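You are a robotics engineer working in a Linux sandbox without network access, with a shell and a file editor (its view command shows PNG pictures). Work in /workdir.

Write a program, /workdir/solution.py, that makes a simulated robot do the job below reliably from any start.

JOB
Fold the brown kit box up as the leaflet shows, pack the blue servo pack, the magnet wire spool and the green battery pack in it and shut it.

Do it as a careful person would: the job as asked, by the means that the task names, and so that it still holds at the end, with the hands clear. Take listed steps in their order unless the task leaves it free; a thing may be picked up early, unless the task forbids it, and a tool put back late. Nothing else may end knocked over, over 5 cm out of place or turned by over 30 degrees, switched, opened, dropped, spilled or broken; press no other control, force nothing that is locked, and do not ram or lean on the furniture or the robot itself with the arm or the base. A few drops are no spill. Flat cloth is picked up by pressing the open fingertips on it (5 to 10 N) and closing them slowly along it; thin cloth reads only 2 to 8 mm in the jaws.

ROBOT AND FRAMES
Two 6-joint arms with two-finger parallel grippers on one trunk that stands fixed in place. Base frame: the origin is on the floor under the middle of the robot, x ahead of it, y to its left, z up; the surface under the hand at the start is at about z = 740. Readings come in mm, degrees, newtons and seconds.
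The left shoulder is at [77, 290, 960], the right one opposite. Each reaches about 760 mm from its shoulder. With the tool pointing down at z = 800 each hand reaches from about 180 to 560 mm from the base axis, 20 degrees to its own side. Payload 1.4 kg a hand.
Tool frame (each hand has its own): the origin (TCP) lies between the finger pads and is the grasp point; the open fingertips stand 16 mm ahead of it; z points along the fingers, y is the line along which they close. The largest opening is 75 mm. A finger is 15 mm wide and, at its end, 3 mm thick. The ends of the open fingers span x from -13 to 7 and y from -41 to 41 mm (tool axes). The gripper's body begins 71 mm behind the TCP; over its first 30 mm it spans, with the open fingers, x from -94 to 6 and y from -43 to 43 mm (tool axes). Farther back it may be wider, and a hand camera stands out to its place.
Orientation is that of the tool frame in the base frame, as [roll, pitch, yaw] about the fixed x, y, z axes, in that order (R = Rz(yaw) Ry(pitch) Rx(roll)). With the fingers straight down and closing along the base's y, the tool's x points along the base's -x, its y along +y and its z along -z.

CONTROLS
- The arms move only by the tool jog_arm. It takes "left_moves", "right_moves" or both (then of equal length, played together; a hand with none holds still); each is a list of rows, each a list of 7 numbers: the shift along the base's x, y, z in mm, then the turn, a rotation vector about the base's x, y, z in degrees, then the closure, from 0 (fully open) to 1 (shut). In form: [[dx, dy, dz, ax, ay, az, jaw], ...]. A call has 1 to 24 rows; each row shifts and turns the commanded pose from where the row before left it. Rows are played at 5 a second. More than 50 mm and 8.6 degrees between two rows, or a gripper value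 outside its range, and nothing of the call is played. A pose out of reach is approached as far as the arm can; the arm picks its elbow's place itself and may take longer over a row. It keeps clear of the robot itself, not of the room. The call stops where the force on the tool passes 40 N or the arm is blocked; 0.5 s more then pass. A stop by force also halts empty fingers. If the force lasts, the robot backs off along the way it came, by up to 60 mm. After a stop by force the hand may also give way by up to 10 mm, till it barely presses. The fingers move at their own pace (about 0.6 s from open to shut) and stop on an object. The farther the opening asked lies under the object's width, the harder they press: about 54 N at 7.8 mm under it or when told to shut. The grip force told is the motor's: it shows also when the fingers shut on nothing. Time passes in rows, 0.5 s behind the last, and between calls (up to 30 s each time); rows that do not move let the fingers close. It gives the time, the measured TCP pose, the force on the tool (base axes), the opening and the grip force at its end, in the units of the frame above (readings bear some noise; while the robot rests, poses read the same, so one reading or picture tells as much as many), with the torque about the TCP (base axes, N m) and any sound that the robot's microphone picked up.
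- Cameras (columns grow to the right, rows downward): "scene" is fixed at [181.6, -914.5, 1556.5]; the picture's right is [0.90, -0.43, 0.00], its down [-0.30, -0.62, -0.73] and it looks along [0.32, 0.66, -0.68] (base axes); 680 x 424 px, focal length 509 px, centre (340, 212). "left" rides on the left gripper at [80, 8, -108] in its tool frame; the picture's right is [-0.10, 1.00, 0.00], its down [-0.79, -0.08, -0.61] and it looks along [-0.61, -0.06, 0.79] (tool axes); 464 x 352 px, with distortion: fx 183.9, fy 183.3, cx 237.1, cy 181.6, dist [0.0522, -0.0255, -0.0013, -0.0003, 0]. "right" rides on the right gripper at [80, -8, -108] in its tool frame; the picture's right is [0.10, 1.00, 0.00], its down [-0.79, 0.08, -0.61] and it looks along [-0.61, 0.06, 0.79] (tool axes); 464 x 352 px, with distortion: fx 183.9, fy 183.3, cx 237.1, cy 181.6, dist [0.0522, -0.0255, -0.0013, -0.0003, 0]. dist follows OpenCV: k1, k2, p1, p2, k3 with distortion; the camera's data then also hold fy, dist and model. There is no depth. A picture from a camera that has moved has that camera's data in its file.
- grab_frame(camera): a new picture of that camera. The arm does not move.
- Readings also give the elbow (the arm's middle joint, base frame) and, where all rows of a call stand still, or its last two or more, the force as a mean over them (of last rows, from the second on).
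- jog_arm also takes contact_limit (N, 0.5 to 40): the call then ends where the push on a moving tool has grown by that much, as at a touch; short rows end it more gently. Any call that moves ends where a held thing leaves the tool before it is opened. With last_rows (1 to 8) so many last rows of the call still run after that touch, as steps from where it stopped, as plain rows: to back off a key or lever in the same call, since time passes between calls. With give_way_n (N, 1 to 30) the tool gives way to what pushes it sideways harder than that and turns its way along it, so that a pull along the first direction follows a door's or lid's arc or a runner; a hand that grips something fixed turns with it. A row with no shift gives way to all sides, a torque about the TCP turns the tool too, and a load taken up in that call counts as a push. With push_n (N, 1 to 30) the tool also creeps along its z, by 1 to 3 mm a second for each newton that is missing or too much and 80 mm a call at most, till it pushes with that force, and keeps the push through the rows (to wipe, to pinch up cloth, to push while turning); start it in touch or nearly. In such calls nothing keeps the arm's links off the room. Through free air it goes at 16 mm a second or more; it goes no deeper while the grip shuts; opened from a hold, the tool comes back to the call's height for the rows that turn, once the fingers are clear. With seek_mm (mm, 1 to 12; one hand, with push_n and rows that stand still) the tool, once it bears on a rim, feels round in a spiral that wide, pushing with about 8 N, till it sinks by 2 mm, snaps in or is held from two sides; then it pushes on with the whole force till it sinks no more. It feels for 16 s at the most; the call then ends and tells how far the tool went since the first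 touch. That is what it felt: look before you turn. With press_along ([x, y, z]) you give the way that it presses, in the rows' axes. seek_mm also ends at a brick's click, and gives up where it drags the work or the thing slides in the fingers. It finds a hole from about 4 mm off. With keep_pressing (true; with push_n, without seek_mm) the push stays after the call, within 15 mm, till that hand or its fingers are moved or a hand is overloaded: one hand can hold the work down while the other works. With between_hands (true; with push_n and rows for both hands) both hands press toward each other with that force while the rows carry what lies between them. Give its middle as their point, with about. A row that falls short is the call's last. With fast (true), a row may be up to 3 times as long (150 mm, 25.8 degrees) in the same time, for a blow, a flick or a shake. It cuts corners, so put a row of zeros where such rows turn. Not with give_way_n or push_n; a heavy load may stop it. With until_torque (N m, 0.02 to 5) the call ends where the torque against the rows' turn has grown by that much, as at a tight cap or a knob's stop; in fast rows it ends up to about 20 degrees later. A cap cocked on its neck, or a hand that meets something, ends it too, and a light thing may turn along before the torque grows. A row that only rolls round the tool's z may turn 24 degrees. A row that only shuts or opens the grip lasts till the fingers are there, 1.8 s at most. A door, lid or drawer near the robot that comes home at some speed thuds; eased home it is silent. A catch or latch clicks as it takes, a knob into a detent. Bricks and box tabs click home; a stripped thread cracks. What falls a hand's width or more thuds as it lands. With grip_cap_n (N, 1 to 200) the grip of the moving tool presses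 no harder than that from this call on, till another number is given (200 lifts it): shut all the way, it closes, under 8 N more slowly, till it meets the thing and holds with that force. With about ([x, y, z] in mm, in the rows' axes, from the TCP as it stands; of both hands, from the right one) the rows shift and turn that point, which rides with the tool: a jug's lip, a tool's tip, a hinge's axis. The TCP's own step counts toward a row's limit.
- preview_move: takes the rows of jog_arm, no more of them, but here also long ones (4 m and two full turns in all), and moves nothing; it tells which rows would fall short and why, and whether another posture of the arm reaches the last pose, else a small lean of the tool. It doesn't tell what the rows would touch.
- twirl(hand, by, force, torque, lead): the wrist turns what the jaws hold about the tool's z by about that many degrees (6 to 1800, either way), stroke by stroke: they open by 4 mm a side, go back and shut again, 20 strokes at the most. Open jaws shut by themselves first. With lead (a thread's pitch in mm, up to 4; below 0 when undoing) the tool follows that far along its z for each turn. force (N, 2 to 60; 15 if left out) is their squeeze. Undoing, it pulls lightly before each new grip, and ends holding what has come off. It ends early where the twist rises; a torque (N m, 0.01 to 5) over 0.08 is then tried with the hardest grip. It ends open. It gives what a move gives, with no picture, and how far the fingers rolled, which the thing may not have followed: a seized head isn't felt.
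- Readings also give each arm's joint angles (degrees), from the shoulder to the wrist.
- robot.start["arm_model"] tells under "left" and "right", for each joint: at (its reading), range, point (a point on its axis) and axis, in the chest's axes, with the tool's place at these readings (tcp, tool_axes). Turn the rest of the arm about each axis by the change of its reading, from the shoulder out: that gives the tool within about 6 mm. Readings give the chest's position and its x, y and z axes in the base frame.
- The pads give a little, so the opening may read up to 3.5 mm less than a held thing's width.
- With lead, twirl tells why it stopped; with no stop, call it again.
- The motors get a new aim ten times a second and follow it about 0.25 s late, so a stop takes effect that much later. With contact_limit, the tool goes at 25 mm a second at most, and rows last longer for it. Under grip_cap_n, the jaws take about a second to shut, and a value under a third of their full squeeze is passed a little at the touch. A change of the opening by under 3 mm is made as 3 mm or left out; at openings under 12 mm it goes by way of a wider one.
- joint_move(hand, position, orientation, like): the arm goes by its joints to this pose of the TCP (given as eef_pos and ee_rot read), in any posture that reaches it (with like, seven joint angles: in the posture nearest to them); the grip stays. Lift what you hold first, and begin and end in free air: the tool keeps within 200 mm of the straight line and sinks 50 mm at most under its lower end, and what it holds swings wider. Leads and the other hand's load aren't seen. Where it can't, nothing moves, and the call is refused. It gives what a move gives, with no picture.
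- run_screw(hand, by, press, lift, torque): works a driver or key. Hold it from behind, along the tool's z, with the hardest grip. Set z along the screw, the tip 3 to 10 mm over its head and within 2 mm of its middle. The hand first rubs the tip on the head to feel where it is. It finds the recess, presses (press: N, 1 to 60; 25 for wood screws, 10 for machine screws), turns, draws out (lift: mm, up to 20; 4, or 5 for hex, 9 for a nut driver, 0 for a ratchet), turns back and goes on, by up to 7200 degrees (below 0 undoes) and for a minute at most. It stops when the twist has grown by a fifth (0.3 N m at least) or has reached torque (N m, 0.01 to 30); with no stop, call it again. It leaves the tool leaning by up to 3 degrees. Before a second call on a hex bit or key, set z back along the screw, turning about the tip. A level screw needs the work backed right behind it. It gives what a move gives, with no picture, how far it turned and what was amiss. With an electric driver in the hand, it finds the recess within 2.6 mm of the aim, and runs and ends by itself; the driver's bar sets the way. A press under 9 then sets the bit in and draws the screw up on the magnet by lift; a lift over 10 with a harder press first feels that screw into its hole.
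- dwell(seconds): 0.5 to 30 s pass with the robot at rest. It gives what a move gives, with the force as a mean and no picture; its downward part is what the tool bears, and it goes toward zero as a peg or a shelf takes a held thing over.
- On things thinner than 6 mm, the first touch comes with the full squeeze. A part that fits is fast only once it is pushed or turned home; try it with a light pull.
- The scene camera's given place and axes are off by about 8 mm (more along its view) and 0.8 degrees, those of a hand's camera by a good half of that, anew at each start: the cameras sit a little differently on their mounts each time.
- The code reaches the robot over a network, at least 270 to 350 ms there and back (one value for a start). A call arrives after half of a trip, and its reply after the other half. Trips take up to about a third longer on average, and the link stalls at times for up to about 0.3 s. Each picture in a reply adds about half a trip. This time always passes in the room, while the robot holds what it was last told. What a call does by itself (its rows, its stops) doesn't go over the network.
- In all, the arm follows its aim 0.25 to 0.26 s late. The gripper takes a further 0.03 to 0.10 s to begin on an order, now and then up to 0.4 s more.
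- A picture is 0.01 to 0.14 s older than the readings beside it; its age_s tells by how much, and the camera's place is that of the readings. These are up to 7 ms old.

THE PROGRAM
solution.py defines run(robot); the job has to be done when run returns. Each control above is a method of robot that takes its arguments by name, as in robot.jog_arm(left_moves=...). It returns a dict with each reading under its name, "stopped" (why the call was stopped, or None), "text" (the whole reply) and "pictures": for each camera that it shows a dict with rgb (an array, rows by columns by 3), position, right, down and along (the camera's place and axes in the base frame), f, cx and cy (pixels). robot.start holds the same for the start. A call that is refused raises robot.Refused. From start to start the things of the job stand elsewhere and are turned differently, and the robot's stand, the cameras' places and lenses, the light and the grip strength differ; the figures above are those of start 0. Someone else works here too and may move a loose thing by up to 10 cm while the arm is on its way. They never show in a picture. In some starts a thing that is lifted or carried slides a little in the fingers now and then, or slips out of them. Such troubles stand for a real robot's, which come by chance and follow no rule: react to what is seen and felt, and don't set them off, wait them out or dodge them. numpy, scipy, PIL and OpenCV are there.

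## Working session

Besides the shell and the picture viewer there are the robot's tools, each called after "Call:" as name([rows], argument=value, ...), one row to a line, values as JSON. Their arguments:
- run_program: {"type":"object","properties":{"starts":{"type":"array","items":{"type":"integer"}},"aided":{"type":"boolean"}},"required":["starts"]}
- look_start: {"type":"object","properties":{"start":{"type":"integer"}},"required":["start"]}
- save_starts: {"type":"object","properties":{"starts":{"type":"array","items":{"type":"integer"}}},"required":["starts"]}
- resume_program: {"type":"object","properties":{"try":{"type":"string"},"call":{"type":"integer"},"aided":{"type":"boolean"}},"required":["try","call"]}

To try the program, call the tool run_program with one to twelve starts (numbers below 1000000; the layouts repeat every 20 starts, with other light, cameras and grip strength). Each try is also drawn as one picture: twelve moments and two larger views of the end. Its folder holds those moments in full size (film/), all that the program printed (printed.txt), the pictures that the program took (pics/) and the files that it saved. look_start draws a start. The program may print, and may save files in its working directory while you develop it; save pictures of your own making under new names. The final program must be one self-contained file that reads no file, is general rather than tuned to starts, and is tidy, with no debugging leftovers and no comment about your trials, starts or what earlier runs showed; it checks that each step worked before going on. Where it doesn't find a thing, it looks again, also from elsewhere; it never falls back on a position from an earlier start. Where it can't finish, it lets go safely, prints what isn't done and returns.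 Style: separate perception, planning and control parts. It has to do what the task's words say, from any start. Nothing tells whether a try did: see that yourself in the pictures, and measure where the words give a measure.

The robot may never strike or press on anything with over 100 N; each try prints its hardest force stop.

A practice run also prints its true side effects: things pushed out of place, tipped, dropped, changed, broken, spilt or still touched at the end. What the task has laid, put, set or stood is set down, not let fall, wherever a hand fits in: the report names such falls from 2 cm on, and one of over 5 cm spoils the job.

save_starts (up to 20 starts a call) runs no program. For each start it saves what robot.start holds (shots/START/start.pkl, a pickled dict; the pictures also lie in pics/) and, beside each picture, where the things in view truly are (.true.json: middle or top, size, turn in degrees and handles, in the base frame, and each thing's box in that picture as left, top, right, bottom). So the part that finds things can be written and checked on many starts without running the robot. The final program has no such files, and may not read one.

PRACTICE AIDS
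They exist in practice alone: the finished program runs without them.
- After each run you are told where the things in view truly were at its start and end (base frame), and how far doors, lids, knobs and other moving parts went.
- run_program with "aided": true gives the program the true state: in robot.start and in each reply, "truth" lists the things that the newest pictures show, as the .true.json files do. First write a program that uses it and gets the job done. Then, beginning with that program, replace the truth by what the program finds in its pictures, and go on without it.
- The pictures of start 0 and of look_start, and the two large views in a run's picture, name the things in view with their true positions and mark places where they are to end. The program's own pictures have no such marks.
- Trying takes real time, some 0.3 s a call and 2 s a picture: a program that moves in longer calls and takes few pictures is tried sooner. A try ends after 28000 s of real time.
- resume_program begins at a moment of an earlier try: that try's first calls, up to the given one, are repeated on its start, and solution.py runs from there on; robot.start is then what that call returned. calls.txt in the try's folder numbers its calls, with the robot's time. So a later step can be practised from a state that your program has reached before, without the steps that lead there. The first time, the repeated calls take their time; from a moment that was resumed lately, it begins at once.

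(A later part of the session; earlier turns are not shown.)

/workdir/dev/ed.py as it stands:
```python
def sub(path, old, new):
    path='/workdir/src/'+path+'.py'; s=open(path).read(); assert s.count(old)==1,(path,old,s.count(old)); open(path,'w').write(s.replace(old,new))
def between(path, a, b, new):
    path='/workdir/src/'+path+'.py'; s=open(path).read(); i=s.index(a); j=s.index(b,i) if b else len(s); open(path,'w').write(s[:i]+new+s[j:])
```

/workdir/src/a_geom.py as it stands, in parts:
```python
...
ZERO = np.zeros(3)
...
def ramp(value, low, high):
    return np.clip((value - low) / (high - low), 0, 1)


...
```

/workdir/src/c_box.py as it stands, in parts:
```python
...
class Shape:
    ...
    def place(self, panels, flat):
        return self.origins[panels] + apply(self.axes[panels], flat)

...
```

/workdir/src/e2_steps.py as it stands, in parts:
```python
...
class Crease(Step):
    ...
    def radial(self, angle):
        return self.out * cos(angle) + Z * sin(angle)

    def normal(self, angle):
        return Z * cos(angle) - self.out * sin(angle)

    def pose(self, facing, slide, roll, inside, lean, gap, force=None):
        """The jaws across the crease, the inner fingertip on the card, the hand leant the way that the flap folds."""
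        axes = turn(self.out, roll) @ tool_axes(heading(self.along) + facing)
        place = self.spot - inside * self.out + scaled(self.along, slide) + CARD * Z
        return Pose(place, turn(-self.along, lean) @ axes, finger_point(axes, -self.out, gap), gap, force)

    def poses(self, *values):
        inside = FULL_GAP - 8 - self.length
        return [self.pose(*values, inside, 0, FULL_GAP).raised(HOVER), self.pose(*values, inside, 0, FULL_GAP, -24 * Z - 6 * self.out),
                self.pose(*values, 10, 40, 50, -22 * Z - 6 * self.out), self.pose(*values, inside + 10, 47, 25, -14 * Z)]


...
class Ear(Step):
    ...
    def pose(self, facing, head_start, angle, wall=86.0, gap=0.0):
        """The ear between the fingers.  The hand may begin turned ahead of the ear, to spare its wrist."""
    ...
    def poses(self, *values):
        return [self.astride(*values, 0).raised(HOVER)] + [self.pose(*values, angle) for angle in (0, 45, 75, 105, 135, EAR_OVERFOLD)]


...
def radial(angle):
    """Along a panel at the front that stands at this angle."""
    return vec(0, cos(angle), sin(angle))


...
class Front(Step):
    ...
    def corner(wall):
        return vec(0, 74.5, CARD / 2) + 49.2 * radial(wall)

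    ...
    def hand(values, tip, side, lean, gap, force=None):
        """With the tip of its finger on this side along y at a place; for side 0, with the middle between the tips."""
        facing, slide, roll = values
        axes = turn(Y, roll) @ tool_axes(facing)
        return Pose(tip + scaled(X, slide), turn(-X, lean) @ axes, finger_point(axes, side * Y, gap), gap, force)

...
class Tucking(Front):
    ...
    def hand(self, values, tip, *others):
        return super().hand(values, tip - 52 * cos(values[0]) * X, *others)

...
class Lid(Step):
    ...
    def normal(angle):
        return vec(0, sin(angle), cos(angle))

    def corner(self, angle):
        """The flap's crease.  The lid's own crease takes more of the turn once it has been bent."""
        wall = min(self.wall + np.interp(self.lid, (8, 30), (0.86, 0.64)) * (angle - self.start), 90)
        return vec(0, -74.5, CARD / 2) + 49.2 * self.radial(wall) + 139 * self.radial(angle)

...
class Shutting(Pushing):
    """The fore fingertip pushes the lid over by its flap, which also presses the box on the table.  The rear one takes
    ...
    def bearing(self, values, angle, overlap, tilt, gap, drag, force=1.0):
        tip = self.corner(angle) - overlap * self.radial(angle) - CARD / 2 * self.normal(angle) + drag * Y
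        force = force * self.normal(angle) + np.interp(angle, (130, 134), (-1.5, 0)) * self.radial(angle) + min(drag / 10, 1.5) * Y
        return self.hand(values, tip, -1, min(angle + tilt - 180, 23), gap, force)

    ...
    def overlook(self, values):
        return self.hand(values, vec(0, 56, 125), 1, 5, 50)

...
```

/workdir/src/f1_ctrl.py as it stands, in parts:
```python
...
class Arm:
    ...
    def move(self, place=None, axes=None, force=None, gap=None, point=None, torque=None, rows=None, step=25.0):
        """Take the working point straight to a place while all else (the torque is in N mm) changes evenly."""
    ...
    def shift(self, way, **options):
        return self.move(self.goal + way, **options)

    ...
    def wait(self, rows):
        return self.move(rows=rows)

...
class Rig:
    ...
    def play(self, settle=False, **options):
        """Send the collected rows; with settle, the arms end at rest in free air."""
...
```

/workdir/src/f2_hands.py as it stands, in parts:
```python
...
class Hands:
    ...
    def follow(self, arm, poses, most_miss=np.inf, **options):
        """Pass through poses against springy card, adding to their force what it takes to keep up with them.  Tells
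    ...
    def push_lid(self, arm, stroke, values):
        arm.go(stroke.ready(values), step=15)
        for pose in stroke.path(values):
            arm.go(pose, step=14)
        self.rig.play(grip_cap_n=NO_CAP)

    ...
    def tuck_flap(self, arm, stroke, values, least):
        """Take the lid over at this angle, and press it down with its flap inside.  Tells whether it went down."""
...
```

Call:
resume_program(try="071_start12", call=404, aided=true)

```text
start 12: the program ran to its end; ended at 1306 s after 200 calls; force stops 0; side effects: none; picture: runs/079_start12/film.png
truly, at the start (base frame, mm): brown kit box middle [298.0, 78.0, 741.0], turned -145.0 degrees; blue servo pack middle [551.0, 172.0, 752.0], turned 88.0 degrees; brown kit box inside top [299.0, 77.0, 743.0], turned -145.0 degrees; magnet wire spool middle [535.0, 24.0, 751.0], turned -67.0 degrees; green battery pack middle [553.0, -116.0, 751.0], turned 123.0 degrees; brown kit box right back ear middle [266.0, -65.0, 741.0], turned to 0.0 degrees (shut 90.0, open 0.0); brown kit box right lid wing middle [330.0, -139.0, 741.0], turned to 0.0 degrees (shut 90.0, open 0.0); brown kit box right side middle [209.0, 16.0, 741.0], turned to -0.0 degrees (shut 90.0, open 0.0); brown kit box back wall middle [355.0, -3.0, 741.0], turned to -0.0 degrees (shut 90.0, open 0.0); brown kit box lid middle [409.0, -80.0, 741.0], turned to 0.0 degrees (shut 90.0, open 0.0); brown kit box front wall middle [241.0, 160.0, 741.0], turned to -0.0 degrees (shut 90.0, open 0.0); brown kit box wall top middle [225.0, 183.0, 741.0], turned to -0.0 degrees (shut 90.0, open 0.0); brown kit box left front ear middle [329.0, 223.0, 741.0], turned to -0.0 degrees (shut 90.0, open 0.0);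 brown kit box inner wall middle [209.0, 205.0, 741.0], turned to 0.0 degrees (shut 90.0, open 0.0); brown kit box left side middle [387.0, 140.0, 741.0], turned to -0.0 degrees (shut 90.0, open 0.0); brown kit box right front ear middle [151.0, 99.0, 741.0], turned to -0.0 degrees (shut 90.0, open 0.0)
truly, at the end (base frame, mm): brown kit box middle [350.0, 106.0, 741.0], turned -174.0 degrees; blue servo pack middle [324.0, 74.0, 755.0], turned 5.0 degrees; magnet wire spool middle [380.0, 105.0, 754.0], turned -100.0 degrees; green battery pack middle [321.0, 130.0, 754.0], turned 4.0 degrees; folded blue t-shirt middle [346.0, -350.0, 771.0], turned -89.0 degrees; red t-shirt middle [295.0, 402.0, 775.0], its own corners (two of the hem, then the upper outer ends) [[249.0, 396.0, 743.0], [290.0, 389.0, 741.0], [341.0, 333.0, 741.0], [275.0, 504.0, 741.0]], the middle of its top edge [348.0, 416.0, 747.0], 20% lying open; folded blue t-shirt middle [349.0, -346.0, 750.0], turned -91.0 degrees; brown kit box wall top middle [343.0, 178.0, 791.0], turned to 83.9 degrees (shut 90.0, open 0.0); brown kit box front wall middle [343.0, 181.0, 766.0], turned to 89.4 degrees (shut 90.0, open 0.0); brown kit box inner wall middle [344.0, 174.0, 767.0], turned to 95.2 degrees (shut 90.0, open 0.0); brown kit box left front ear middle [398.0, 183.0, 766.0], turned to 89.6 degrees (shut 90.0, open 0.0); brown kit box lid flap middle [366.0, -52.0, 916.0], turned to 50.1 degrees (shut 90.0, open 0.0); blue tray middle [279.0, -570.0, 757.0], turned -90.0 degrees; brown kit box right side middle [266.0, 98.0, 766.0], turned to 88.9 degrees (shut 90.0, open 0.0); green t-shirt middle [553.0, 415.0, 775.0], its own corners (two of the hem, then the upper outer ends) [[598.0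, 420.0, 743.0], [557.0, 427.0, 741.0], [507.0, 487.0, 741.0], [573.0, 313.0, 741.0]], the middle of its top edge [499.0, 401.0, 747.0], 20% lying open; brown kit box left side middle [434.0, 115.0, 766.0], turned to 89.2 degrees (shut 90.0, open 0.0)
truly, parts that move: brown kit box right back ear turns from 90 (shut) to 0 (open) degrees: 0 at the start, 0 to 97 on the way, 86 at the end; brown kit box right lid wing turns from 90 (shut) to 0 (open) degrees: 0 at the start, 0 to 97.2 on the way, 94.9 at the end; brown kit box right side turns from 90 (shut) to 0 (open) degrees: -0 at the start, -0 to 89 on the way, 88.9 at the end; brown kit box back wall turns from 90 (shut) to 0 (open) degrees: -0 at the start, -0 to 90.5 on the way, 36.5 at the end; brown kit box lid turns from 90 (shut) to 0 (open) degrees: 0 at the start, -0.2 to 71.8 on the way, 30.5 at the end; brown kit box front wall turns from 90 (shut) to 0 (open) degrees: -0 at the start, -0 to 89.5 on the way, 89.4 at the end; brown kit box wall top turns from 90 (shut) to 0 (open) degrees: -0 at the start, -0 to 86.7 on the way, 83.9 at the end; brown kit box left front ear turns from 90 (shut) to 0 (open) degrees: -0 at the start, -0 to 89.6 on the way, 89.6 at the end
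```

```bash
cd /workdir; python dev/rp.py 079 12 495 640 bw,lid,flap 2>&1 | cut -c1-170 | sed 's/^\([0-9]*\) l n[^F]*F\[[^]]*\]/\1 /' | tail -70;  grep -v "^[0-9/]*     r" runs/079_start12/out.txt | tail -22 | cut -c1-200
```

```text
505 r n2 [-17 -14 114][-15 42 96] z[2 -18] w60/57 G17 F[-0 -2 15] (329,-44,3) flap=89 lid=45  
506 r n2 [-17 -18 112][-14 39 93] z[1 -19] w60/57 G17 F[-0 -3 13] (329,-44,4) flap=89 lid=52  
508 r n2 [-16 -20 110][-14 35 90] z[1 -20] w60/57 G17 F[-2 -5 11] (328,-44,4) flap=89 lid=58  
509 r n2 [-16 -20 109][-14 31 87] z[0 -24] w56/54 G14 F[-2 -5 13] (328,-44,4) flap=95 lid=59  
510 r n2 [-16 -18 109][-14 33 86] z[0 -24] w56/54 G16 F[-0 -4 13] (328,-44,4) flap=94 lid=59  
512 r n2 [-16 -18 109][-14 34 86] z[0 -24] w56/54 G17 F[-1 -4 12] (328,-44,4) flap=94 lid=59  
513 r n2 [-16 -15 107][-14 35 82] z[0 -26] w56/54 G16 F[-3 -6 14] (328,-44,4) flap=94 lid=60  
514 r n2 [-17 -15 106][-15 36 81] z[1 -26] w57/54 G17 F[-1 -5 14] (328,-44,4) flap=94 lid=60  
516 r n2 [-16 -14 106][-14 37 81] z[1 -26] w57/54 G18 F[-0 -5 14] (327,-44,4) flap=93 lid=60  
517 r n11 [-17 -43 126][-13 30 143] z[2 13] w75/75 G0 F[4 -0 9] (324,-32,3) flap=58 lid=24 bw=90  
518 r n4 [-16 -32 118][-14 43 119] z[0 1] w75/75 G0 F[-6 -4 1] (325,-22,3) flap=59 lid=40 bw=87  
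520 r n2 [-17 -45 124][-15 18 120] z[0 -4] w63/65 G3 F[0 -1 1] (325,-21,3) flap=81 lid=34 bw=84  row 2 (right hand): the held thing left the tool;
521 r n1 [-17 -44 123][-15 20 119] z[1 -4] w64/65 G4 F[-3 -2 4] (325,-21,3) flap=80 lid=35 bw=84  
522 r n2 [-17 -43 122][-15 21 118] z[0 -4] w64/65 G6 F[-3 -5 5] (325,-21,3) flap=80 lid=36 bw=83  
523 r n2 [-17 -43 122][-14 21 118] z[1 -4] w64/65 G7 F[-2 -5 7] (325,-21,3) flap=79 lid=37 bw=83  
525 r n2 [-14 -35 120][-11 32 115] z[1 -4] w67/65 G10 F[-1 -3 8] (323,-17,4) flap=74 lid=37 bw=87  
526 r n2 [-14 -35 120][-11 32 115] z[1 -4] w67/65 G10 F[-1 -4 7] (323,-17,4) flap=74 lid=37 bw=87  
527 r n2 [-14 -34 120][-11 33 115] z[1 -4] w67/65 G11 F[-0 -4 9] (323,-17,4) flap=74 lid=37 bw=87  
529 r n2 [-14 -28 118][-11 39 112] z[1 -5] w68/65 G14 F[-3 -8 9] (323,-17,4) flap=73 lid=35 bw=90  
530 r n2 [-14 -28 118][-11 40 112] z[1 -5] w68/65 G15 F[-3 -7 9] (323,-17,4) flap=73 lid=35 bw=90  
531 r n2 [-14 -28 118][-11 39 112] z[1 -5] w68/65 G14 F[-2 -6 10] (323,-16,4) flap=73 lid=35 bw=90  
533 r n2 [-15 -27 117][-12 40 110] z[1 -6] w68/65 G16 F[-2 -6 12] (323,-16,4) flap=72 lid=36 bw=90  
534 r n2 [-15 -27 117][-12 41 110] z[1 -6] w68/65 G16 F[-3 -6 12] (323,-16,4) flap=72 lid=36 bw=90  
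535 r n2 [-15 -27 117][-12 41 110] z[1 -6] w68/65 G16 F[-3 -6 11] (323,-16,4) flap=72 lid=36 bw=90  
537 r n2 [-14 -26 116][-12 40 107] z[0 -8] w66/64 G16 F[-2 -7 12] (323,-16,4) flap=76 lid=37 bw=90  
538 r n2 [-15 -26 116][-12 40 107] z[0 -8] w66/64 G16 F[-2 -7 12] (323,-16,4) flap=76 lid=37 bw=90  
539 r n2 [-15 -26 116][-12 40 107] z[0 -8] w66/64 G16 F[-3 -5 12] (323,-16,4) flap=76 lid=37 bw=90  
541 r n2 [-14 -25 115][-11 37 103] z[0 -11] w64/61 G17 F[-2 -4 13] (322,-15,4) flap=80 lid=38 bw=90  
542 r n2 [-14 -25 115][-11 37 103] z[0 -11] w64/61 G17 F[-1 -4 14] (322,-15,4) flap=80 lid=38 bw=90  
543 r n2 [-14 -25 115][-11 37 103] z[0 -11] w64/61 G17 F[-1 -4 13] (322,-15,4) flap=80 lid=38 bw=90  
545 r n2 [-14 -22 112][-12 34 93] z[0 -19] w59/57 G16 F[-1 -4 14] (322,-15,4) flap=87 lid=43 bw=89  
546 r n2 [-14 -22 112][-12 34 93] z[0 -19] w59/57 G17 F[0 -4 14] (322,-15,4) flap=87 lid=43 bw=89  
547 r n2 [-14 -22 112][-12 34 93] z[0 -19] w59/57 G16 F[-0 -4 15] (322,-15,4) flap=87 lid=43 bw=89  
549 r n2 [-13 -18 109][-11 35 87] z[0 -23] w58/54 G26 F[-7 -10 16] (321,-14,4) flap=88 lid=44  
550 r n2 [-13 -18 109][-11 35 87] z[1 -23] w58/54 G26 F[-6 -9 16] (321,-14,4) flap=88 lid=44  
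551 r n2 [-13 -18 109][-11 35 87] z[1 -23] w58/54 G26 F[-6 -9 15] (321,-14,4) flap=88 lid=44  
553 r n2 [-11 -16 106][-10 39 82] z[3 -23] w60/54 G40 F[-15 -17 21] (329,-7,5) flap=85 lid=46  
554 r n2 [-11 -17 106][-9 38 82] z[4 -23] w60/54 G39 F[-14 -18 19] (329,-6,5) flap=86 lid=46  
555 r n2 [-11 -16 105][-10 39 81] z[4 -23] w60/54 G42 F[-16 -19 21] (330,-6,5) flap=85 lid=46  
557 r n2 [-10 -18 105][-8 34 82] z[5 -24] w58/51 G42 F[-10 -10 25] (331,-5,5) flap=89 lid=45 bw=90  
558 r n2 [-9 -18 105][-7 34 82] z[5 -24] w57/51 G39 F[-7 -7 25] (331,-5,5) flap=90 lid=45 bw=90  
559 r n2 [-9 -19 105][-8 33 82] z[5 -24] w57/51 G37 F[-9 -10 23] (332,-5,5) flap=91 lid=44 bw=90  
561 r n11 [-18 -73 118][-16 -1 140] z[1 17] w75/75 G0 F[4 2 2] (328,42,2) lid=26 flap=62 bw=78  
562 r n4 [-17 -71 113][-14 4 117] z[2 3] w75/75 G0 F[-3 -4 -1] (331,54,3) lid=41 flap=59 bw=71  
563 r n2 [-19 -77 114][-15 -2 116] z[2 1] w75/75 G0 F[-3 -4 -0] (331,54,3) lid=41 flap=59 bw=68  
565 r n2 [-20 -80 113][-17 -15 112] z[1 -1] w65/65 G0 F[-5 -5 -0] (331,54,3) lid=41 flap=60 bw=67  
566 r n2 [-19 -71 112][-16 -6 110] z[1 -2] w65/65 G0 F[-4 -5 -0] (331,54,3) lid=42 flap=59 bw=70  
567 r n2 [-18 -65 111][-16 -0 108] z[2 -3] w65/65 G1 F[-4 -6 1] (331,54,3) lid=42 flap=57 bw=72  
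569 r n2 [-18 -64 111][-16 1 107] z[2 -4] w65/65 G1 F[-4 -5 1] (331,54,3) lid=43 flap=57 bw=73  
570 r n2 [-18 -66 108][-17 -2 101] z[1 -7] w64/64 G0 F[-2 -5 1] (331,55,2) lid=46 flap=58 bw=71  
571 r n2 [-19 -66 105][-18 -6 94] z[1 -10] w61/61 G1 F[-5 -6 3] (331,56,2) lid=49 flap=64 bw=70  
573 r n2 [-19 -62 103][-18 -8 86] z[1 -17] w57/57 G2 F[-4 -7 4] (331,56,2) lid=54 flap=69 bw=68  
574 r n2 [-18 -75 98][-15 -21 82] z[4 -16] w56/54 G15 F[-11 -16 10] (343,91,7) lid=65 flap=69 bw=54  
575 r n2 [-18 -75 98][-14 -21 82] z[4 -16] w56/54 G16 F[-4 -9 11] (343,91,7) lid=65 flap=69 bw=54  
577 r n2 [-18 -75 97][-14 -21 82] z[4 -16] w56/54 G15 F[-3 -7 11] (343,91,7) lid=66 flap=69 bw=53  
578 r n2 [-16 -77 96][-12 -22 82] z[5 -15] w57/54 G19 F[-17 -21 16] (345,101,9) lid=67 flap=66 bw=51  
579 r n2 [-15 -79 94][-11 -23 80] z[6 -15] w57/54 G20 F[-17 -21 16] (347,105,9) lid=71 flap=65 bw=47  
581 r n2 [-15 -79 95][-12 -24 80] z[6 -15] w57/54 G17 F[-3 -6 14] (348,104,8) lid=71 flap=66 bw=47  
582 r n20 [-15 -79 96][-11 -24 82] z[6 -15] w56/56 G17 F[2 -3 11] (348,104,8) lid=72 flap=65 bw=47  
585 r n12 [-121 -243 208][-54 -210 210] z[1 -0] w75/75 G0 F[3 2 2] (350,106,6) flap=50 lid=30  
587 r n14 [-112 -336 207][-132 -264 209] z[1 1] w75/75 G0 F[2 2 0] (350,106,6) flap=50 lid=30  
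589 r n8 [-135 -289 204][-104 -221 206] z[0 1] w75/75 G0 F[-4 -2 -2] (350,106,6) flap=50 lid=30  
591 r n14 [-72 -352 207][-133 -309 209] z[-1 2] w75/75 G0 F[1 1 2] (350,106,6) flap=50 lid=30  
593 r n9 [-45 -305 207][-57 -231 209] z[0 2] w75/75 G0 F[-4 -2 -2] (350,106,6) flap=50 lid=30 bw=36  
595 r n7 [57 -237 204][63 -163 212] z[16 4] w75/75 G0 F[-5 -3 -2] (350,106,6) flap=50 lid=30 bw=36  
597 r n16 [8 -236 201][-67 -241 206] z[-4 1] w75/75 G0 F[4 1 0] (350,106,6) flap=50 lid=30 bw=36  
599 r n24 [-83 -367 210][-56 -297 211] z[-1 1] w75/75 G0 F[4 2 1] (350,106,6) flap=50 lid=30  
600 r n8 [-95 -373 197][-37 -325 197] z[-1 1] w75/75 G0 F[4 1 1] (350,106,6) flap=50 lid=30  
602 r n7 [-87 -373 239][-30 -325 239] z[1 -1] w75/75 G0 F[1 -1 -2] (350,106,6) flap=50 lid=30  
603 r n10 [-119 -478 169][-110 -404 168] z[-0 -0] w75/75 G0 F[4 -1 1] (350,106,6) flap=50  
470/1097 == snapshot 8
472/1100  see r m0.98/148 (318,-82,1) z+0 T(332,-76,2) 
474/1104  see r m0.92/91 (312,-83,1) z-1 T(332,-76,2) 
475/1106 SHUT_LID  r 0 0 -1 room 24
477/1113 TUCK_FLAP  r 0 0 -1 room 24 125
516/1155 TUCK_FLAP  r 0 0 -1 room 24 142
560/1207 TUCK_FLAP  r 0 0 -1 room 24 142
578/1230 NOTE [('right hand out of reach, approached as far as the arm can', 'row 2 (row 2: joint 4 at its end (1 is at the shoulder); short by 
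582/1235 NOTE [('right hand out of reach, approached as far as the arm can', 'row 5 (row 5: joint 4 at its end (1 is at the shoulder); short by 
583/1235  see r m0.53/101 NONE T(348,104,8) bw 50/47(12) lid 45/72(12) flap 55/65(18) fbe 83/104(2) nbe 88/97(2)
586/1243  see r m0.59/63 NONE T(350,106,6) bw 50/36(12) lid 45/30(12) flap 55/50(18)
588/1250  see r m0.99/82 NONE T(350,106,6) bw 50(12) lid 45/30(12) flap 55/50(18)
590/1256  see r m0.96/90 NONE T(350,106,6) bw 50(12) lid 45/30(12) flap 55/50(18)
592/1263  see r m0.65/27 NONE T(350,106,6) bw 50(12) lid 45/30(12) flap 55/50(18)
594/1269  see r m0.99/100 NONE T(350,106,6) bw 50/36(12) lid 45/30(12) flap 55/50(18) fbe 83(12) fwg 98/96(12) nbe 88(12) nwg 98/95(12)
596/1276  see r m0.95/81 NONE T(350,106,6) bw 50/36(12) lid 45/30(12) flap 55/50(18) fbe 83/85(12) fwg 98/96(12) nbe 88(12) nwg 98/95(12)
598/1284  see r m0.65/36 NONE T(350,106,6) bw 50/36(12) lid 45/30(12) flap 55/50(18) fbe 83(12) fwg 98/96(12) nbe 88/86(12) nwg 98/95(12)
601/1296  see r m1.00/16 NONE T(350,106,6) bw 50(12) lid 45/30(12) flap 55/50(18) fbe 83(12) fwg 98/96(12) nbe 88(12) nwg 98/95(12)
601/1296 FAILED shutting the lid the box was lost from view
601/1296 LETGO
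602/1302 == snapshot 9
604/1305 end wt=84 fw=89 iw=95 ffe=90 flap=50 ns=89 fs=89 lid=30 cpu 47
```

```bash
cd /workdir; python dev/rp.py 079 12 474 517 bw,lid,flap,nwg,fwg,nbe,fbe 2>&1 | cut -c1-190 | sed 's/^\([0-9]*\) l n[^F]*F\[[^]]*\]/\1 /';  grep "^[0-9/]*     r" runs/079_start12/out.txt | head -32 | cut -c1-70; python dev/rp.py 079 12 pics 479 483 487 491 495 499 503 507 511
```

```text
475 r n3 [-21 -324 125][-20 -281 161] z[2 40] w56/56 G0 F[3 -3 -1] (332,-76,2) flap=59 lid=0 fwg=97 nwg=97 bw=35 fbe=85  
476 r n24 [-17 -49 150][-16 -1 179] z[2 31] w56/56 G0 F[-5 -2 1] (332,-76,2) flap=78 lid=18 fwg=97 nwg=97 bw=90 fbe=90 nbe=90  
477 r n3 [-17 -30 139][-16 23 160] z[1 22] w56/56 G0 F[-4 -2 1] (332,-76,2) flap=81 lid=29 fwg=97 nwg=97 bw=90 fbe=90  
478 r n7 [-16 -35 132][-15 27 174] z[2 34] w75/75 G0 F[4 0 0] (331,-70,2) flap=60 lid=29 fwg=97 nwg=97 bw=90 fbe=90  
480 r n4 [-18 -28 129][-16 44 147] z[2 14] w75/75 G0 F[-3 -3 0] (333,-63,3) flap=59 lid=33 fwg=97 nwg=97 bw=90  
481 r n2 [-18 -40 132][-16 25 141] z[2 8] w66/65 G6 F[-3 -4 4] (333,-63,3) flap=78 lid=24 fwg=97 nwg=97 bw=90 fbe=90  
482 r n2 [-18 -40 132][-16 25 141] z[2 8] w66/65 G6 F[-2 -4 4] (333,-63,3) flap=78 lid=25 fwg=97 nwg=97 bw=90 fbe=90  
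484 r n2 [-18 -40 132][-16 25 141] z[2 8] w66/65 G6 F[-2 -3 4] (333,-63,3) flap=78 lid=25 fwg=97 nwg=97 bw=90 fbe=90  
485 r n2 [-17 -35 130][-15 31 137] z[2 6] w67/65 G11 F[-2 -5 7] (331,-57,3) flap=76 lid=28 fwg=97 nwg=97 bw=90 fbe=90  
486 r n2 [-17 -34 129][-15 33 136] z[2 6] w67/65 G11 F[-0 -5 6] (331,-57,3) flap=76 lid=28 fwg=97 nwg=97 bw=90  
488 r n2 [-17 -34 129][-15 32 136] z[2 6] w67/65 G11 F[-3 -7 6] (331,-56,3) flap=75 lid=28 fwg=97 nwg=97 bw=90  
489 r n2 [-17 -31 128][-14 36 132] z[2 4] w67/65 G13 F[-3 -6 8] (329,-45,4) flap=74 lid=31 fwg=97 nwg=97 bw=90  
490 r n2 [-17 -30 127][-14 37 132] z[2 4] w67/65 G12 F[-4 -6 7] (329,-45,4) flap=74 lid=31 fwg=97 nwg=97 bw=90  
492 r n2 [-17 -30 127][-14 37 132] z[2 4] w67/65 G13 F[-2 -5 9] (329,-45,4) flap=75 lid=31 fwg=97 nwg=97 bw=90  
493 r n2 [-17 -25 124][-14 43 124] z[2 1] w68/65 G15 F[-2 -5 11] (329,-45,4) flap=74 lid=35 fwg=97 nwg=97 bw=90  
494 r n2 [-17 -25 123][-15 43 124] z[2 0] w68/65 G15 F[-2 -5 11] (329,-45,3) flap=74 lid=35 fwg=97 nwg=97 bw=90  
496 r n2 [-17 -26 123][-15 42 124] z[2 0] w68/65 G15 F[-2 -6 12] (329,-44,3) flap=74 lid=35 fwg=97 nwg=97 bw=90  
497 r n2 [-17 -20 119][-14 47 114] z[2 -5] w67/64 G17 F[-2 -5 13] (329,-44,3) flap=75 lid=39 fwg=97 nwg=97  
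498 r n2 [-16 -20 119][-14 47 113] z[2 -5] w67/64 G16 F[-3 -4 13] (329,-44,3) flap=75 lid=39 fwg=97 nwg=97  
500 r n2 [-16 -20 119][-14 47 113] z[2 -5] w67/64 G16 F[-1 -3 11] (329,-44,3) flap=75 lid=39 fwg=97 nwg=97  
501 r n2 [-17 -18 117][-15 45 105] z[1 -11] w64/61 G16 F[-2 -4 13] (329,-44,3) flap=82 lid=41 fwg=97 nwg=97  
502 r n2 [-17 -18 117][-14 45 105] z[1 -11] w64/61 G16 F[-1 -2 14] (329,-44,3) flap=82 lid=41 fwg=97 nwg=97  
504 r n2 [-17 -18 117][-15 45 105] z[1 -11] w64/61 G17 F[1 -3 14] (329,-44,3) flap=82 lid=41 fwg=97 nwg=97  
505 r n2 [-17 -14 114][-15 42 96] z[2 -18] w60/57 G17 F[-0 -2 15] (329,-44,3) flap=89 lid=45 fwg=97 nwg=97  
506 r n2 [-17 -18 112][-14 39 93] z[1 -19] w60/57 G17 F[-0 -3 13] (329,-44,4) flap=89 lid=52 fwg=97 nwg=97  
508 r n2 [-16 -20 110][-14 35 90] z[1 -20] w60/57 G17 F[-2 -5 11] (328,-44,4) flap=89 lid=58 fwg=97 nwg=97  
509 r n2 [-16 -20 109][-14 31 87] z[0 -24] w56/54 G14 F[-2 -5 13] (328,-44,4) flap=95 lid=59 fwg=97 nwg=96  
510 r n2 [-16 -18 109][-14 33 86] z[0 -24] w56/54 G16 F[-0 -4 13] (328,-44,4) flap=94 lid=59 fwg=97 nwg=96  
512 r n2 [-16 -18 109][-14 34 86] z[0 -24] w56/54 G17 F[-1 -4 12] (328,-44,4) flap=94 lid=59 fwg=97 nwg=96  
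513 r n2 [-16 -15 107][-14 35 82] z[0 -26] w56/54 G16 F[-3 -6 14] (328,-44,4) flap=94 lid=60 fwg=96 nwg=95  
514 r n2 [-17 -15 106][-15 36 81] z[1 -26] w57/54 G17 F[-1 -5 14] (328,-44,4) flap=94 lid=60 fwg=96 nwg=95  
516 r n2 [-16 -14 106][-14 37 81] z[1 -26] w57/54 G18 F[-0 -5 14] (327,-44,4) flap=93 lid=60 fwg=96 nwg=95  
517 r n11 [-17 -43 126][-13 30 143] z[2 13] w75/75 G0 F[4 -0 9] (324,-32,3) flap=58 lid=24 fwg=96 nwg=95 bw=90 fbe=90 nbe=90  
478/1116     r g[  0. -17. 136.] e[-2. -7. -4.] F[4. 0. 0.] w75/75 fla
480/1118     r g[  0. -12. 127.] e[-1.  1.  2.] F[-2. -3.  0.] w75/75 
481/1119     r g[  0. -12. 125.] e[ -1. -10.   7.] F[-3. -4.  4.] w66/
482/1120     r g[  0. -12. 125.] e[ -1. -10.   7.] F[-1. -4.  4.] w66/
484/1122     r g[  0. -12. 125.] e[ -1. -10.   7.] F[-2. -3.  4.] w66/
485/1123     r g[  0.  -2. 122.] e[-2. -8.  7.] F[-2. -5.  7.] w67/65 
486/1124     r g[  0.  -2. 122.] e[-2. -7.  7.] F[ 0. -6.  6.] w67/65 
488/1126     r g[  0.  -2. 122.] e[-2. -6.  7.] F[-2. -7.  6.] w67/65 
489/1127     r g[  0.   8. 118.] e[-3. -2.  9.] F[-3. -6.  8.] w67/65 
490/1128     r g[  0.   8. 118.] e[-3. -1.  9.] F[-3. -6.  7.] w67/65 
492/1130     r g[  0.   8. 118.] e[-3. -1.  8.] F[-1. -6.  9.] w67/65 
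493/1131     r g[  0.  13. 112.] e[-4. -0. 11.] F[-2. -5. 11.] w68/65 
494/1132     r g[  0.  13. 112.] e[-4. -0. 11.] F[-2. -6. 11.] w68/65 
496/1134     r g[  0.  13. 112.] e[-4. -0. 11.] F[-1. -6. 12.] w68/65 
497/1136     r g[  0.  15. 106.] e[-4.  4. 12.] F[-1. -5. 13.] w67/64 
498/1137     r g[  0.  15. 106.] e[-4.  4. 12.] F[-3. -4. 13.] w67/64 
500/1138     r g[  0.  15. 106.] e[-4.  4. 12.] F[-1. -3. 12.] w67/64 
501/1140     r g[  0.  19. 100.] e[-4.  2. 16.] F[-2. -4. 13.] w64/61 
502/1141     r g[  0.  19. 100.] e[-4.  2. 16.] F[-1. -2. 14.] w64/61 
504/1143     r g[  0.  19. 100.] e[-4.  2. 16.] F[ 1. -3. 14.] w64/61 
505/1144     r g[ 0. 24. 94.] e[-4.  0. 18.] F[-0. -2. 15.] w60/57 fla
506/1146     r g[ 0. 24. 94.] e[-4. -4. 17.] F[-0. -3. 13.] w60/57 fla
508/1147     r g[ 0. 24. 94.] e[-4. -6. 15.] F[-2. -5. 11.] w60/57 fla
509/1148     r g[ 0. 29. 88.] e[ -4. -10.  20.] F[-2. -5. 13.] w56/54 
510/1150     r g[ 0. 29. 88.] e[-4. -9. 20.] F[-0. -4. 13.] w56/54 fla
512/1151     r g[ 0. 29. 88.] e[-4. -9. 20.] F[-0. -4. 12.] w56/54 fla
513/1152     r g[ 0. 33. 82.] e[ -4. -10.  24.] F[-2. -6. 14.] w56/54 
514/1154     r g[ 0. 33. 82.] e[-5. -9. 23.] F[-1. -5. 14.] w57/54 fla
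516/1155     r g[ 0. 33. 82.] e[-5. -9. 23.] F[ 0. -5. 14.] w57/54 fla
517/1158     r g[  0.   6. 115.] e[ -8. -26.  11.] F[4. 0. 9.] w75/75 
518/1160     r g[  0.   3. 113.] e[-7. -1.  5.] F[-5. -4.  1.] w75/75 
521/1163     r g[  0.   1. 111.] e[ -7. -11.  11.] F[-3. -3.  4.] w64/
```

View /workdir/view/a.png

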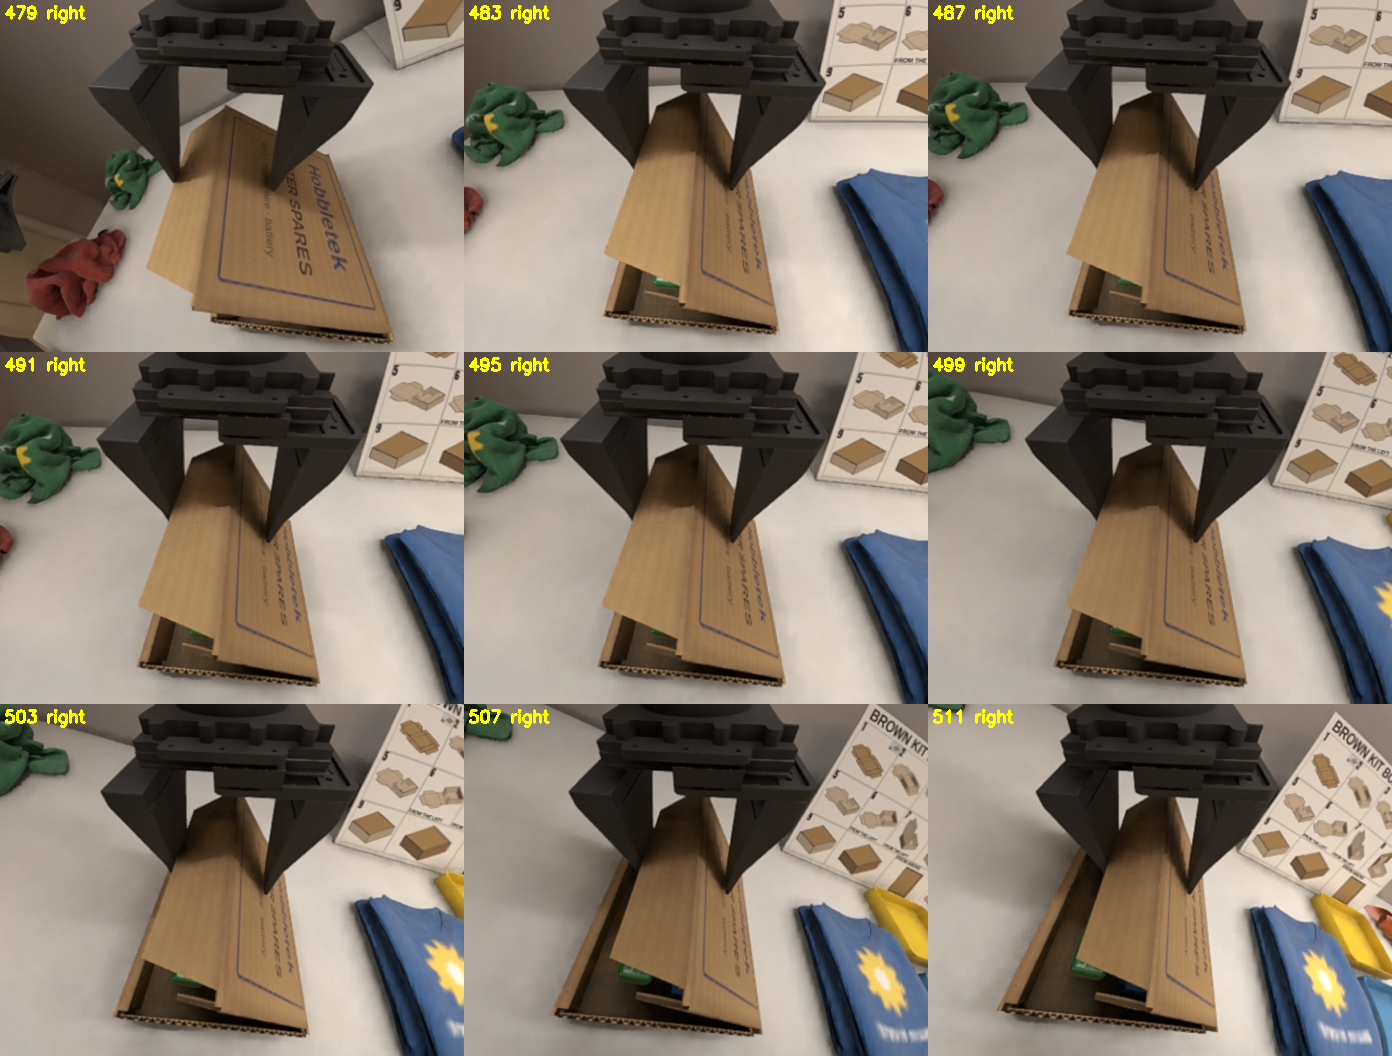

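```bash
cd /workdir; cat > /tmp/e.py <<'EOF'
exec(open('/workdir/dev/ed.py').read())
between('e2_steps','class Shutting(Pushing):','    def pose(self, values, angle, clear=0.0):\n        slope = angle + self.flap','''class Shutting(Pushing):
    """The fore fingertip pushes the lid over by its flap, which also presses the box on the table, until the rear one
    bears on the lid.  The flap is drawn in and stood on the front wall, and from there squeezed into the box."""
    end = 124.0
    # the lid's angle, and the rear fingertip's way from the flap's crease
    course = (130, 41), (136, 39), (142, 37), (148, 37), (153, 40), (156, 48), (158, 56), (161, 56), (164, 56)

''')
between('e2_steps','    def bearing(self, values','    def overlook','''    def bearing(self, values, angle, overlap, tilt=31, gap=56, force=1.5):
        """The rear fingertip on the lid, with the hand tilted against the lid's normal."""
        tip = self.corner(angle) - overlap * self.radial(angle) - CARD / 2 * self.normal(angle)
        forward = np.interp(angle, (124, 140, 153, 158), (0, 1.2, 1.2, -1.5))
        return self.hand(values, tip, -1, angle + tilt - 180, gap, forward * Y - (force + 2 * ramp(-angle, -145, -124)) * Z)

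    def squeezing(self, values, gap):
        return self.bearing(values, 166, 56, 30, gap, 11)

    def pressing(self, values, angle, force):
        return self.bearing(values, angle, 50, -6, 58, force)

''')
between('e2_steps','    def poses(self, *values):\n        return [*super().poses(*values), self.pose(values, 95)','@dataclass(frozen=True)\nclass Hold','''    def poses(self, *values):
        return [*super().poses(*values), self.pose(values, 95), self.bearing(values, *self.course[3]), self.squeezing(values, 56),
                self.overlook(values), self.pressing(values, 180, 10)]


''')
between('f2_hands','    def tuck_flap','    def pick_up','''    def tuck_flap(self, arm, stroke, values, course):
        """Press the lid down with its flap inside.  Tells whether it went down."""
        rig, pressed = self.rig, stroke.pressing(values, 180, 5)
        if self.follow(arm, [stroke.bearing(values, *point) for point in course], 24):
            for gap in (56, 50, 44):
                arm.go(stroke.squeezing(values, gap), rows=4).wait(2)
                rig.play()
            arm.go(stroke.pressing(values, 175, 4), rows=6).go(pressed, rows=3).wait(2)
            rig.play()
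        return arm.tip[2] < pressed.place[2] + 13

    def shut_lid(self, arm, stroke, values):
        self.push_lid(arm, stroke, values)
        course = stroke.course
        for attempt in range(1, 4):
            if self.tuck_flap(arm, stroke, values, course):
                arm.move(force=Y - 10 * Z).wait(3)
                self.rig.play()
                break
            arm.move(force=ZERO, rows=3).go(stroke.bearing(values, 152, 40, 5, FULL_GAP), rows=5)
            self.rig.play()
            course = [(152, 38, 31, FULL_GAP), *[(angle, overlap + 5 * attempt) for angle, overlap in stroke.course if angle > 152]]
        arm.move(force=ZERO).shift(12 * Z).shift(50 * Z).go(stroke.pose(values, 100, 10))
        self.rig.play(settle=True)

''')
EOF
python /tmp/e.py; grep -n "def ramp" -A3 src/a_geom.py; python dev/dry.py "[12]" 2>&1 | tail -8 | cut -c1-900; tail -18 /tmp/dry/12/out.txt | cut -c1-200
```

```text
71:def ramp(value, low, high):
72-    return np.clip((value - low) / (high - low), 0, 1)
73-
74-
12 (368,70,-2) 9>17 | (348,58,-16) -14>14 | (378,93,-7) -12>23 | (265,118,29) -42>20 | (285,11,15) -3>24 | end  cpu 42  t=322/871
298/836 TUCK_FLAP  r 0 -1 -2 room 24
299/838     r g[ -1. -13. 126.] e[-2. -1. -7.] F[-1.  0.  0.] w56/56 
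301/839     r g[ -1.  -4. 121.] e[-1.  4. -3.] F[-1.  0.  0.] w56/56 
302/841     r g[ -1.   5. 114.] e[-1.  5. -1.] F[-1.  0.  0.] w56/56 
303/842     r g[ -1.  11. 106.] e[-1.  3. -1.] F[-1.  0.  0.] w56/56 
305/844     r g[-1. 13. 97.] e[-1.  2. -1.] F[-1.  0.  0.] w56/56 
306/845     r g[-1.  8. 89.] e[-2. -8. -0.] F[-1.  0.  0.] w56/56 
307/847     r g[-1.  8. 89.] e[-2. -4. -0.] F[-1.  0.  0.] w56/56 
309/848     r g[-1.  2. 83.] e[-3. -9. -1.] F[-1.  0.  0.] w56/56 
310/850     r g[-1.  2. 83.] e[-2. -4. -1.] F[-1.  0.  0.] w56/56 
311/851     r g[-1.  4. 79.] e[-1. -1. -0.] F[-1.  0.  0.] w56/56 
313/853     r g[-1.  5. 75.] e[-1. -1. -0.] F[-1.  0.  0.] w56/56 
314/855     r g[-1.  6. 72.] e[ -2.  -1. -30.] F[-1.  0.  0.] w56/56 
315/857     r g[-1.  6. 72.] e[ -1.  -3. -29.] F[-1.  0.  0.] w50/50 
317/860     r g[-1.  6. 72.] e[ -1.  -3. -29.] F[-1.  0.  0.] w44/44 
318/863     r g[-1. 14. 52.] e[ -7. -13. -13.] F[-1.  0.  0.] w58/58 
320/868 == snapshot 9
322/871 end  cpu 42
```

Call:
resume_program(try="071_start12", call=404, aided=true)

```text
start 12: the program ran to its end; ended at 1173 s after 106 calls; force stops 0; side effects: none; picture: runs/080_start12/film.png
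truly, at the start (base frame, mm): brown kit box middle [298.0, 78.0, 741.0], turned -145.0 degrees; blue servo pack middle [551.0, 172.0, 752.0], turned 88.0 degrees; brown kit box inside top [299.0, 77.0, 743.0], turned -145.0 degrees; magnet wire spool middle [535.0, 24.0, 751.0], turned -67.0 degrees; green battery pack middle [553.0, -116.0, 751.0], turned 123.0 degrees; brown kit box right back ear middle [266.0, -65.0, 741.0], turned to 0.0 degrees (shut 90.0, open 0.0); brown kit box right lid wing middle [330.0, -139.0, 741.0], turned to 0.0 degrees (shut 90.0, open 0.0); brown kit box right side middle [209.0, 16.0, 741.0], turned to -0.0 degrees (shut 90.0, open 0.0); brown kit box back wall middle [355.0, -3.0, 741.0], turned to -0.0 degrees (shut 90.0, open 0.0); brown kit box lid middle [409.0, -80.0, 741.0], turned to 0.0 degrees (shut 90.0, open 0.0); brown kit box front wall middle [241.0, 160.0, 741.0], turned to -0.0 degrees (shut 90.0, open 0.0); brown kit box wall top middle [225.0, 183.0, 741.0], turned to -0.0 degrees (shut 90.0, open 0.0); brown kit box left front ear middle [329.0, 223.0, 741.0], turned to -0.0 degrees (shut 90.0, open 0.0); brown kit box inner wall middle [209.0, 205.0, 741.0], turned to 0.0 degrees (shut 90.0, open 0.0); brown kit box left side middle [387.0, 140.0, 741.0], turned to -0.0 degrees (shut 90.0, open 0.0); brown kit box right front ear middle [151.0, 99.0, 741.0], turned to -0.0 degrees (shut 90.0, open 0.0)
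truly, at the end (base frame, mm): brown kit box middle [299.0, 6.0, 741.0], turned -160.0 degrees; blue servo pack middle [279.0, -31.0, 755.0], turned 16.0 degrees; brown kit box inside top [300.0, 4.0, 743.0], turned -160.0 degrees; magnet wire spool middle [326.0, 13.0, 754.0], turned 5.0 degrees; green battery pack middle [259.0, 25.0, 754.0], turned 16.0 degrees; folded blue t-shirt middle [346.0, -350.0, 771.0], turned -89.0 degrees; red t-shirt middle [295.0, 402.0, 775.0], its own corners (two of the hem, then the upper outer ends) [[249.0, 396.0, 743.0], [290.0, 389.0, 741.0], [341.0, 333.0, 741.0], [275.0, 504.0, 741.0]], the middle of its top edge [348.0, 416.0, 747.0], 20% lying open; folded blue t-shirt middle [349.0, -346.0, 750.0], turned -91.0 degrees; brown kit box right lid wing middle [249.0, -82.0, 844.0], turned to 96.5 degrees (shut 90.0, open 0.0); brown kit box lid middle [328.0, -74.0, 847.0], turned to 54.6 degrees (shut 90.0, open 0.0); blue tray middle [279.0, -570.0, 757.0], turned -90.0 degrees; brown kit box lid flap middle [316.0, -42.0, 928.0], turned to 25.6 degrees (shut 90.0, open 0.0); brown kit box right back ear middle [270.0, -82.0, 766.0], turned to 86.5 degrees (shut 90.0, open 0.0); green t-shirt middle [553.0, 415.0, 775.0], its own corners (two of the hem, then the upper outer ends) [[598.0, 420.0, 743.0], [557.0, 427.0, 741.0], [507.0, 487.0, 741.0], [573.0, 313.0, 741.0]], the middle of its top edge [499.0, 401.0, 747.0], 20% lying open; brown kit box wall top middle [275.0, 73.0, 791.0], turned to 84.5 degrees (shut 90.0, open 0.0); brown kit box back wall middle [329.0, -79.0, 761.0], turned to 52.1 degrees (shut 90.0, open 0.0)
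truly, parts that move: brown kit box right back ear turns from 90 (shut) to 0 (open) degrees: 0 at the start, 0 to 88.9 on the way, 86.5 at the end; brown kit box right lid wing turns from 90 (shut) to 0 (open) degrees: 0 at the start, 0 to 97.2 on the way, 96.5 at the end; brown kit box right side turns from 90 (shut) to 0 (open) degrees: -0 at the start, -0 to 89 on the way, 89 at the end; brown kit box back wall turns from 90 (shut) to 0 (open) degrees: -0 at the start, -0 to 90.5 on the way, 52.1 at the end; brown kit box lid turns from 90 (shut) to 0 (open) degrees: 0 at the start, -0.1 to 90.9 on the way, 54.6 at the end; brown kit box front wall turns from 90 (shut) to 0 (open) degrees: -0 at the start, -0 to 90.5 on the way, 89.4 at the end; brown kit box wall top turns from 90 (shut) to 0 (open) degrees: -0 at the start, -0 to 86.7 on the way, 84.5 at the end; brown kit box left front ear turns from 90 (shut) to 0 (open) degrees: -0 at the start, -0 to -0 on the way, -0 at the end
```

```bash
cd /workdir; python dev/rp.py 080 12 470 640 bw,lid,flap 2>&1 | cut -c1-150 | sed 's/^\([0-9]*\) l n[^F]*F\[[^]]*\]/\1 /' | head -50;  grep -v "^[0-9/]*     r" runs/080_start12/out.txt | tail -16 | cut -c1-200;  grep "^[0-9/]*     r" runs/080_start12/out.txt | head -24 | cut -c1-60
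```

```text
471  (283,95,27) bw=35  
472  (293,29,20) bw=35 flap=51  
474  (293,29,20) flap=51 lid=0  
475 r n16 [-14 9 130][-13 58 126] z[1 -5] w50/50 G0 F[-5 -4 -1] (293,29,20) bw=35 lid=0  
477 r n14 [-23 -325 124][-22 -282 160] z[2 40] w56/56 G0 F[1 -1 0] (293,29,20) flap=51 lid=0 bw=35  
479 r n3 [-22 -321 125][-20 -279 161] z[2 40] w56/56 G0 F[2 -3 -0] (293,29,20) flap=51 lid=0 bw=35  
480 r n24 [-15 -104 167][-14 -62 203] z[2 40] w56/56 G1 F[6 -1 1] (293,29,20) flap=66 lid=8 bw=81  
481 r n9 [-13 -20 141][-11 32 161] z[1 21] w56/56 G1 F[-4 -2 -0] (293,29,20) flap=71 lid=34 bw=90  
482 r n2 [-11 -6 128][-10 46 146] z[1 20] w56/56 G0 F[-3 -2 1] (293,29,20) flap=71 lid=42 bw=90  
484 r n2 [-12 3 121][-10 57 135] z[1 14] w56/56 G1 F[-4 -2 1] (293,29,20) flap=66 lid=49 bw=90  
485 r n2 [-11 12 115][-9 66 123] z[2 8] w56/56 G0 F[-5 -4 -0] (293,29,20) flap=63 lid=54 bw=90  
486 r n2 [-10 18 107][-9 73 109] z[2 2] w56/56 G0 F[-5 -4 -1] (293,29,20) flap=62 lid=60 bw=90  
488 r n2 [-11 21 99][-9 77 96] z[1 -3] w56/56 G0 F[-6 -3 0] (293,29,20) flap=61 lid=65 bw=90  
489 r n2 [-11 18 91][-10 73 84] z[1 -7] w56/56 G0 F[-4 -3 2] (296,19,20) flap=65 lid=74 bw=85  
490 r n2 [-12 17 86][-10 72 76] z[0 -10] w56/56 G0 F[0 2 2] (299,11,20) flap=69 lid=77 bw=86  
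492 r n2 [-12 20 81][-10 74 69] z[-0 -13] w56/56 G0 F[-5 -4 -0] (299,10,20) flap=69 lid=80 bw=86  
493 r n2 [-12 23 78][-10 76 63] z[0 -15] w56/56 G0 F[-5 -5 1] (299,10,20) flap=67 lid=82 bw=86  
494 r n6 [-10 31 66][-9 85 51] z[0 -16] w56/56 G1 F[-4 -5 6] (299,10,20) flap=54 lid=83 bw=90  
496 r n6 [-8 32 67][-7 82 53] z[1 -15] w51/50 G4 F[4 6 7] (299,10,20) flap=53 lid=84 bw=90  
497 r n6 [-9 36 67][-7 79 56] z[2 -14] w44/44 G4 F[4 7 8] (299,10,20) flap=52 lid=84 bw=90  
498 r n11 [-12 32 59][-10 90 64] z[1 5] w58/58 G0 F[-3 -3 8] (299,6,20) flap=16 lid=90 bw=87  
500 r n4 [-12 34 57][-10 92 61] z[0 4] w58/58 G0 F[-4 -4 13] (299,6,20) flap=6 lid=91 bw=87  
501 r n13 [-13 -46 172][-11 -3 207] z[2 40] w55/56 G0 F[5 0 1] (299,6,20) flap=26 lid=57 bw=57  
503 r n12 [-12 9 128][-11 59 123] z[-1 -5] w50/50 G0 F[4 4 -0] (299,6,20) flap=26 lid=55  
505 r n11 [-12 -110 195][-11 -61 224] z[1 30] w56/56 G0 F[4 0 1] (299,6,20) flap=26 lid=55 bw=52  
507 r n3 [-15 -132 192][-13 -86 224] z[1 35] w56/56 G0 F[-1 -0 1] (299,6,20) flap=26 lid=55 bw=52  
508 r n9 [-15 -158 245][-13 -89 264] z[1 15] w72/72 G0 F[-5 -0 -3] (299,6,20) flap=26 lid=55 bw=52  
509 r n10 [-144 -360 169][-119 -290 169] z[0 -0] w75/75 G0 F[3 -1 1] (299,6,20) lid=55 flap=26 bw=52  
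466/1081 == snapshot 8
466/1081 station (273,95,26) -> (281,21,18) 9>24 1s
470/1092  see l m0.94/119 (275,93,26) z+1 T(283,95,27) 
470/1092 TOW  l ['far side', (90.0), 180] -0 0 room 24
473/1102  see l m0.96/129 (283,24,19) z+3 T(293,29,20) 
476/1111  see r m0.99/143 (282,27,18) z+2 T(293,29,20) 
478/1115  see r m0.96/90 (278,24,19) z-1 T(293,29,20) 
479/1117 SHUT_LID  r 0 -0 -1 room 24
481/1125 TUCK_FLAP  r 0 -0 -1 room 24
502/1153  see r m0.89/146 (288,5,18) z+2 T(299,6,20) bw 55/57(2) lid 58/57(2) flap 25/26(6)
504/1159  see r m0.70/99 (289,4,19) z+2 T(299,6,20) flap 28/26(2)
506/1164  see r m0.97/136 (290,3,18) z+1 T(299,6,20) 
507/1166 FAILED shutting the lid enough
507/1166 LETGO
508/1169 == snapshot 9
510/1172 end nwg=96 lid=55 flap=26 nbe=86 wt=84 bw=52 cpu 19
482/1126     r g[ -0. -13. 126.] e[-0.  4. -1.] F[-3. -2.  1
484/1128     r g[ -0.  -4. 121.] e[-1.  5. -2.] F[-4. -3.  1
485/1130     r g[ -0.   5. 114.] e[-0.  4. -1.] F[-5. -4. -0
486/1131     r g[ -0.  11. 106.] e[-0.  5. -1.] F[-5. -4. -1
488/1132     r g[-0. 13. 97.] e[-1.  6.  0.] F[-6. -3.  0.] 
489/1134     r g[-0.  8. 89.] e[-1. -3.  1.] F[-4. -3.  2.] 
490/1135     r g[-0.  2. 83.] e[-2. -6.  2.] F[0. 2. 2.] w56
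492/1137     r g[-0.  4. 79.] e[-2. -6.  0.] F[-4. -4. -0.] 
493/1138     r g[-0.  5. 75.] e[-2. -4.  1.] F[-5. -5.  1.] 
494/1140     r g[-0.  6. 72.] e[-1.  4. -8.] F[-4. -5.  6.] 
496/1142     r g[-0.  6. 72.] e[ 1.  5. -7.] F[4. 6. 8.] w51
497/1144     r g[-0.  6. 72.] e[ 1.  9. -7.] F[4. 7. 8.] w44
498/1148     r g[-0. 14. 52.] e[-3. -8.  5.] F[-3. -3.  8.] 
```

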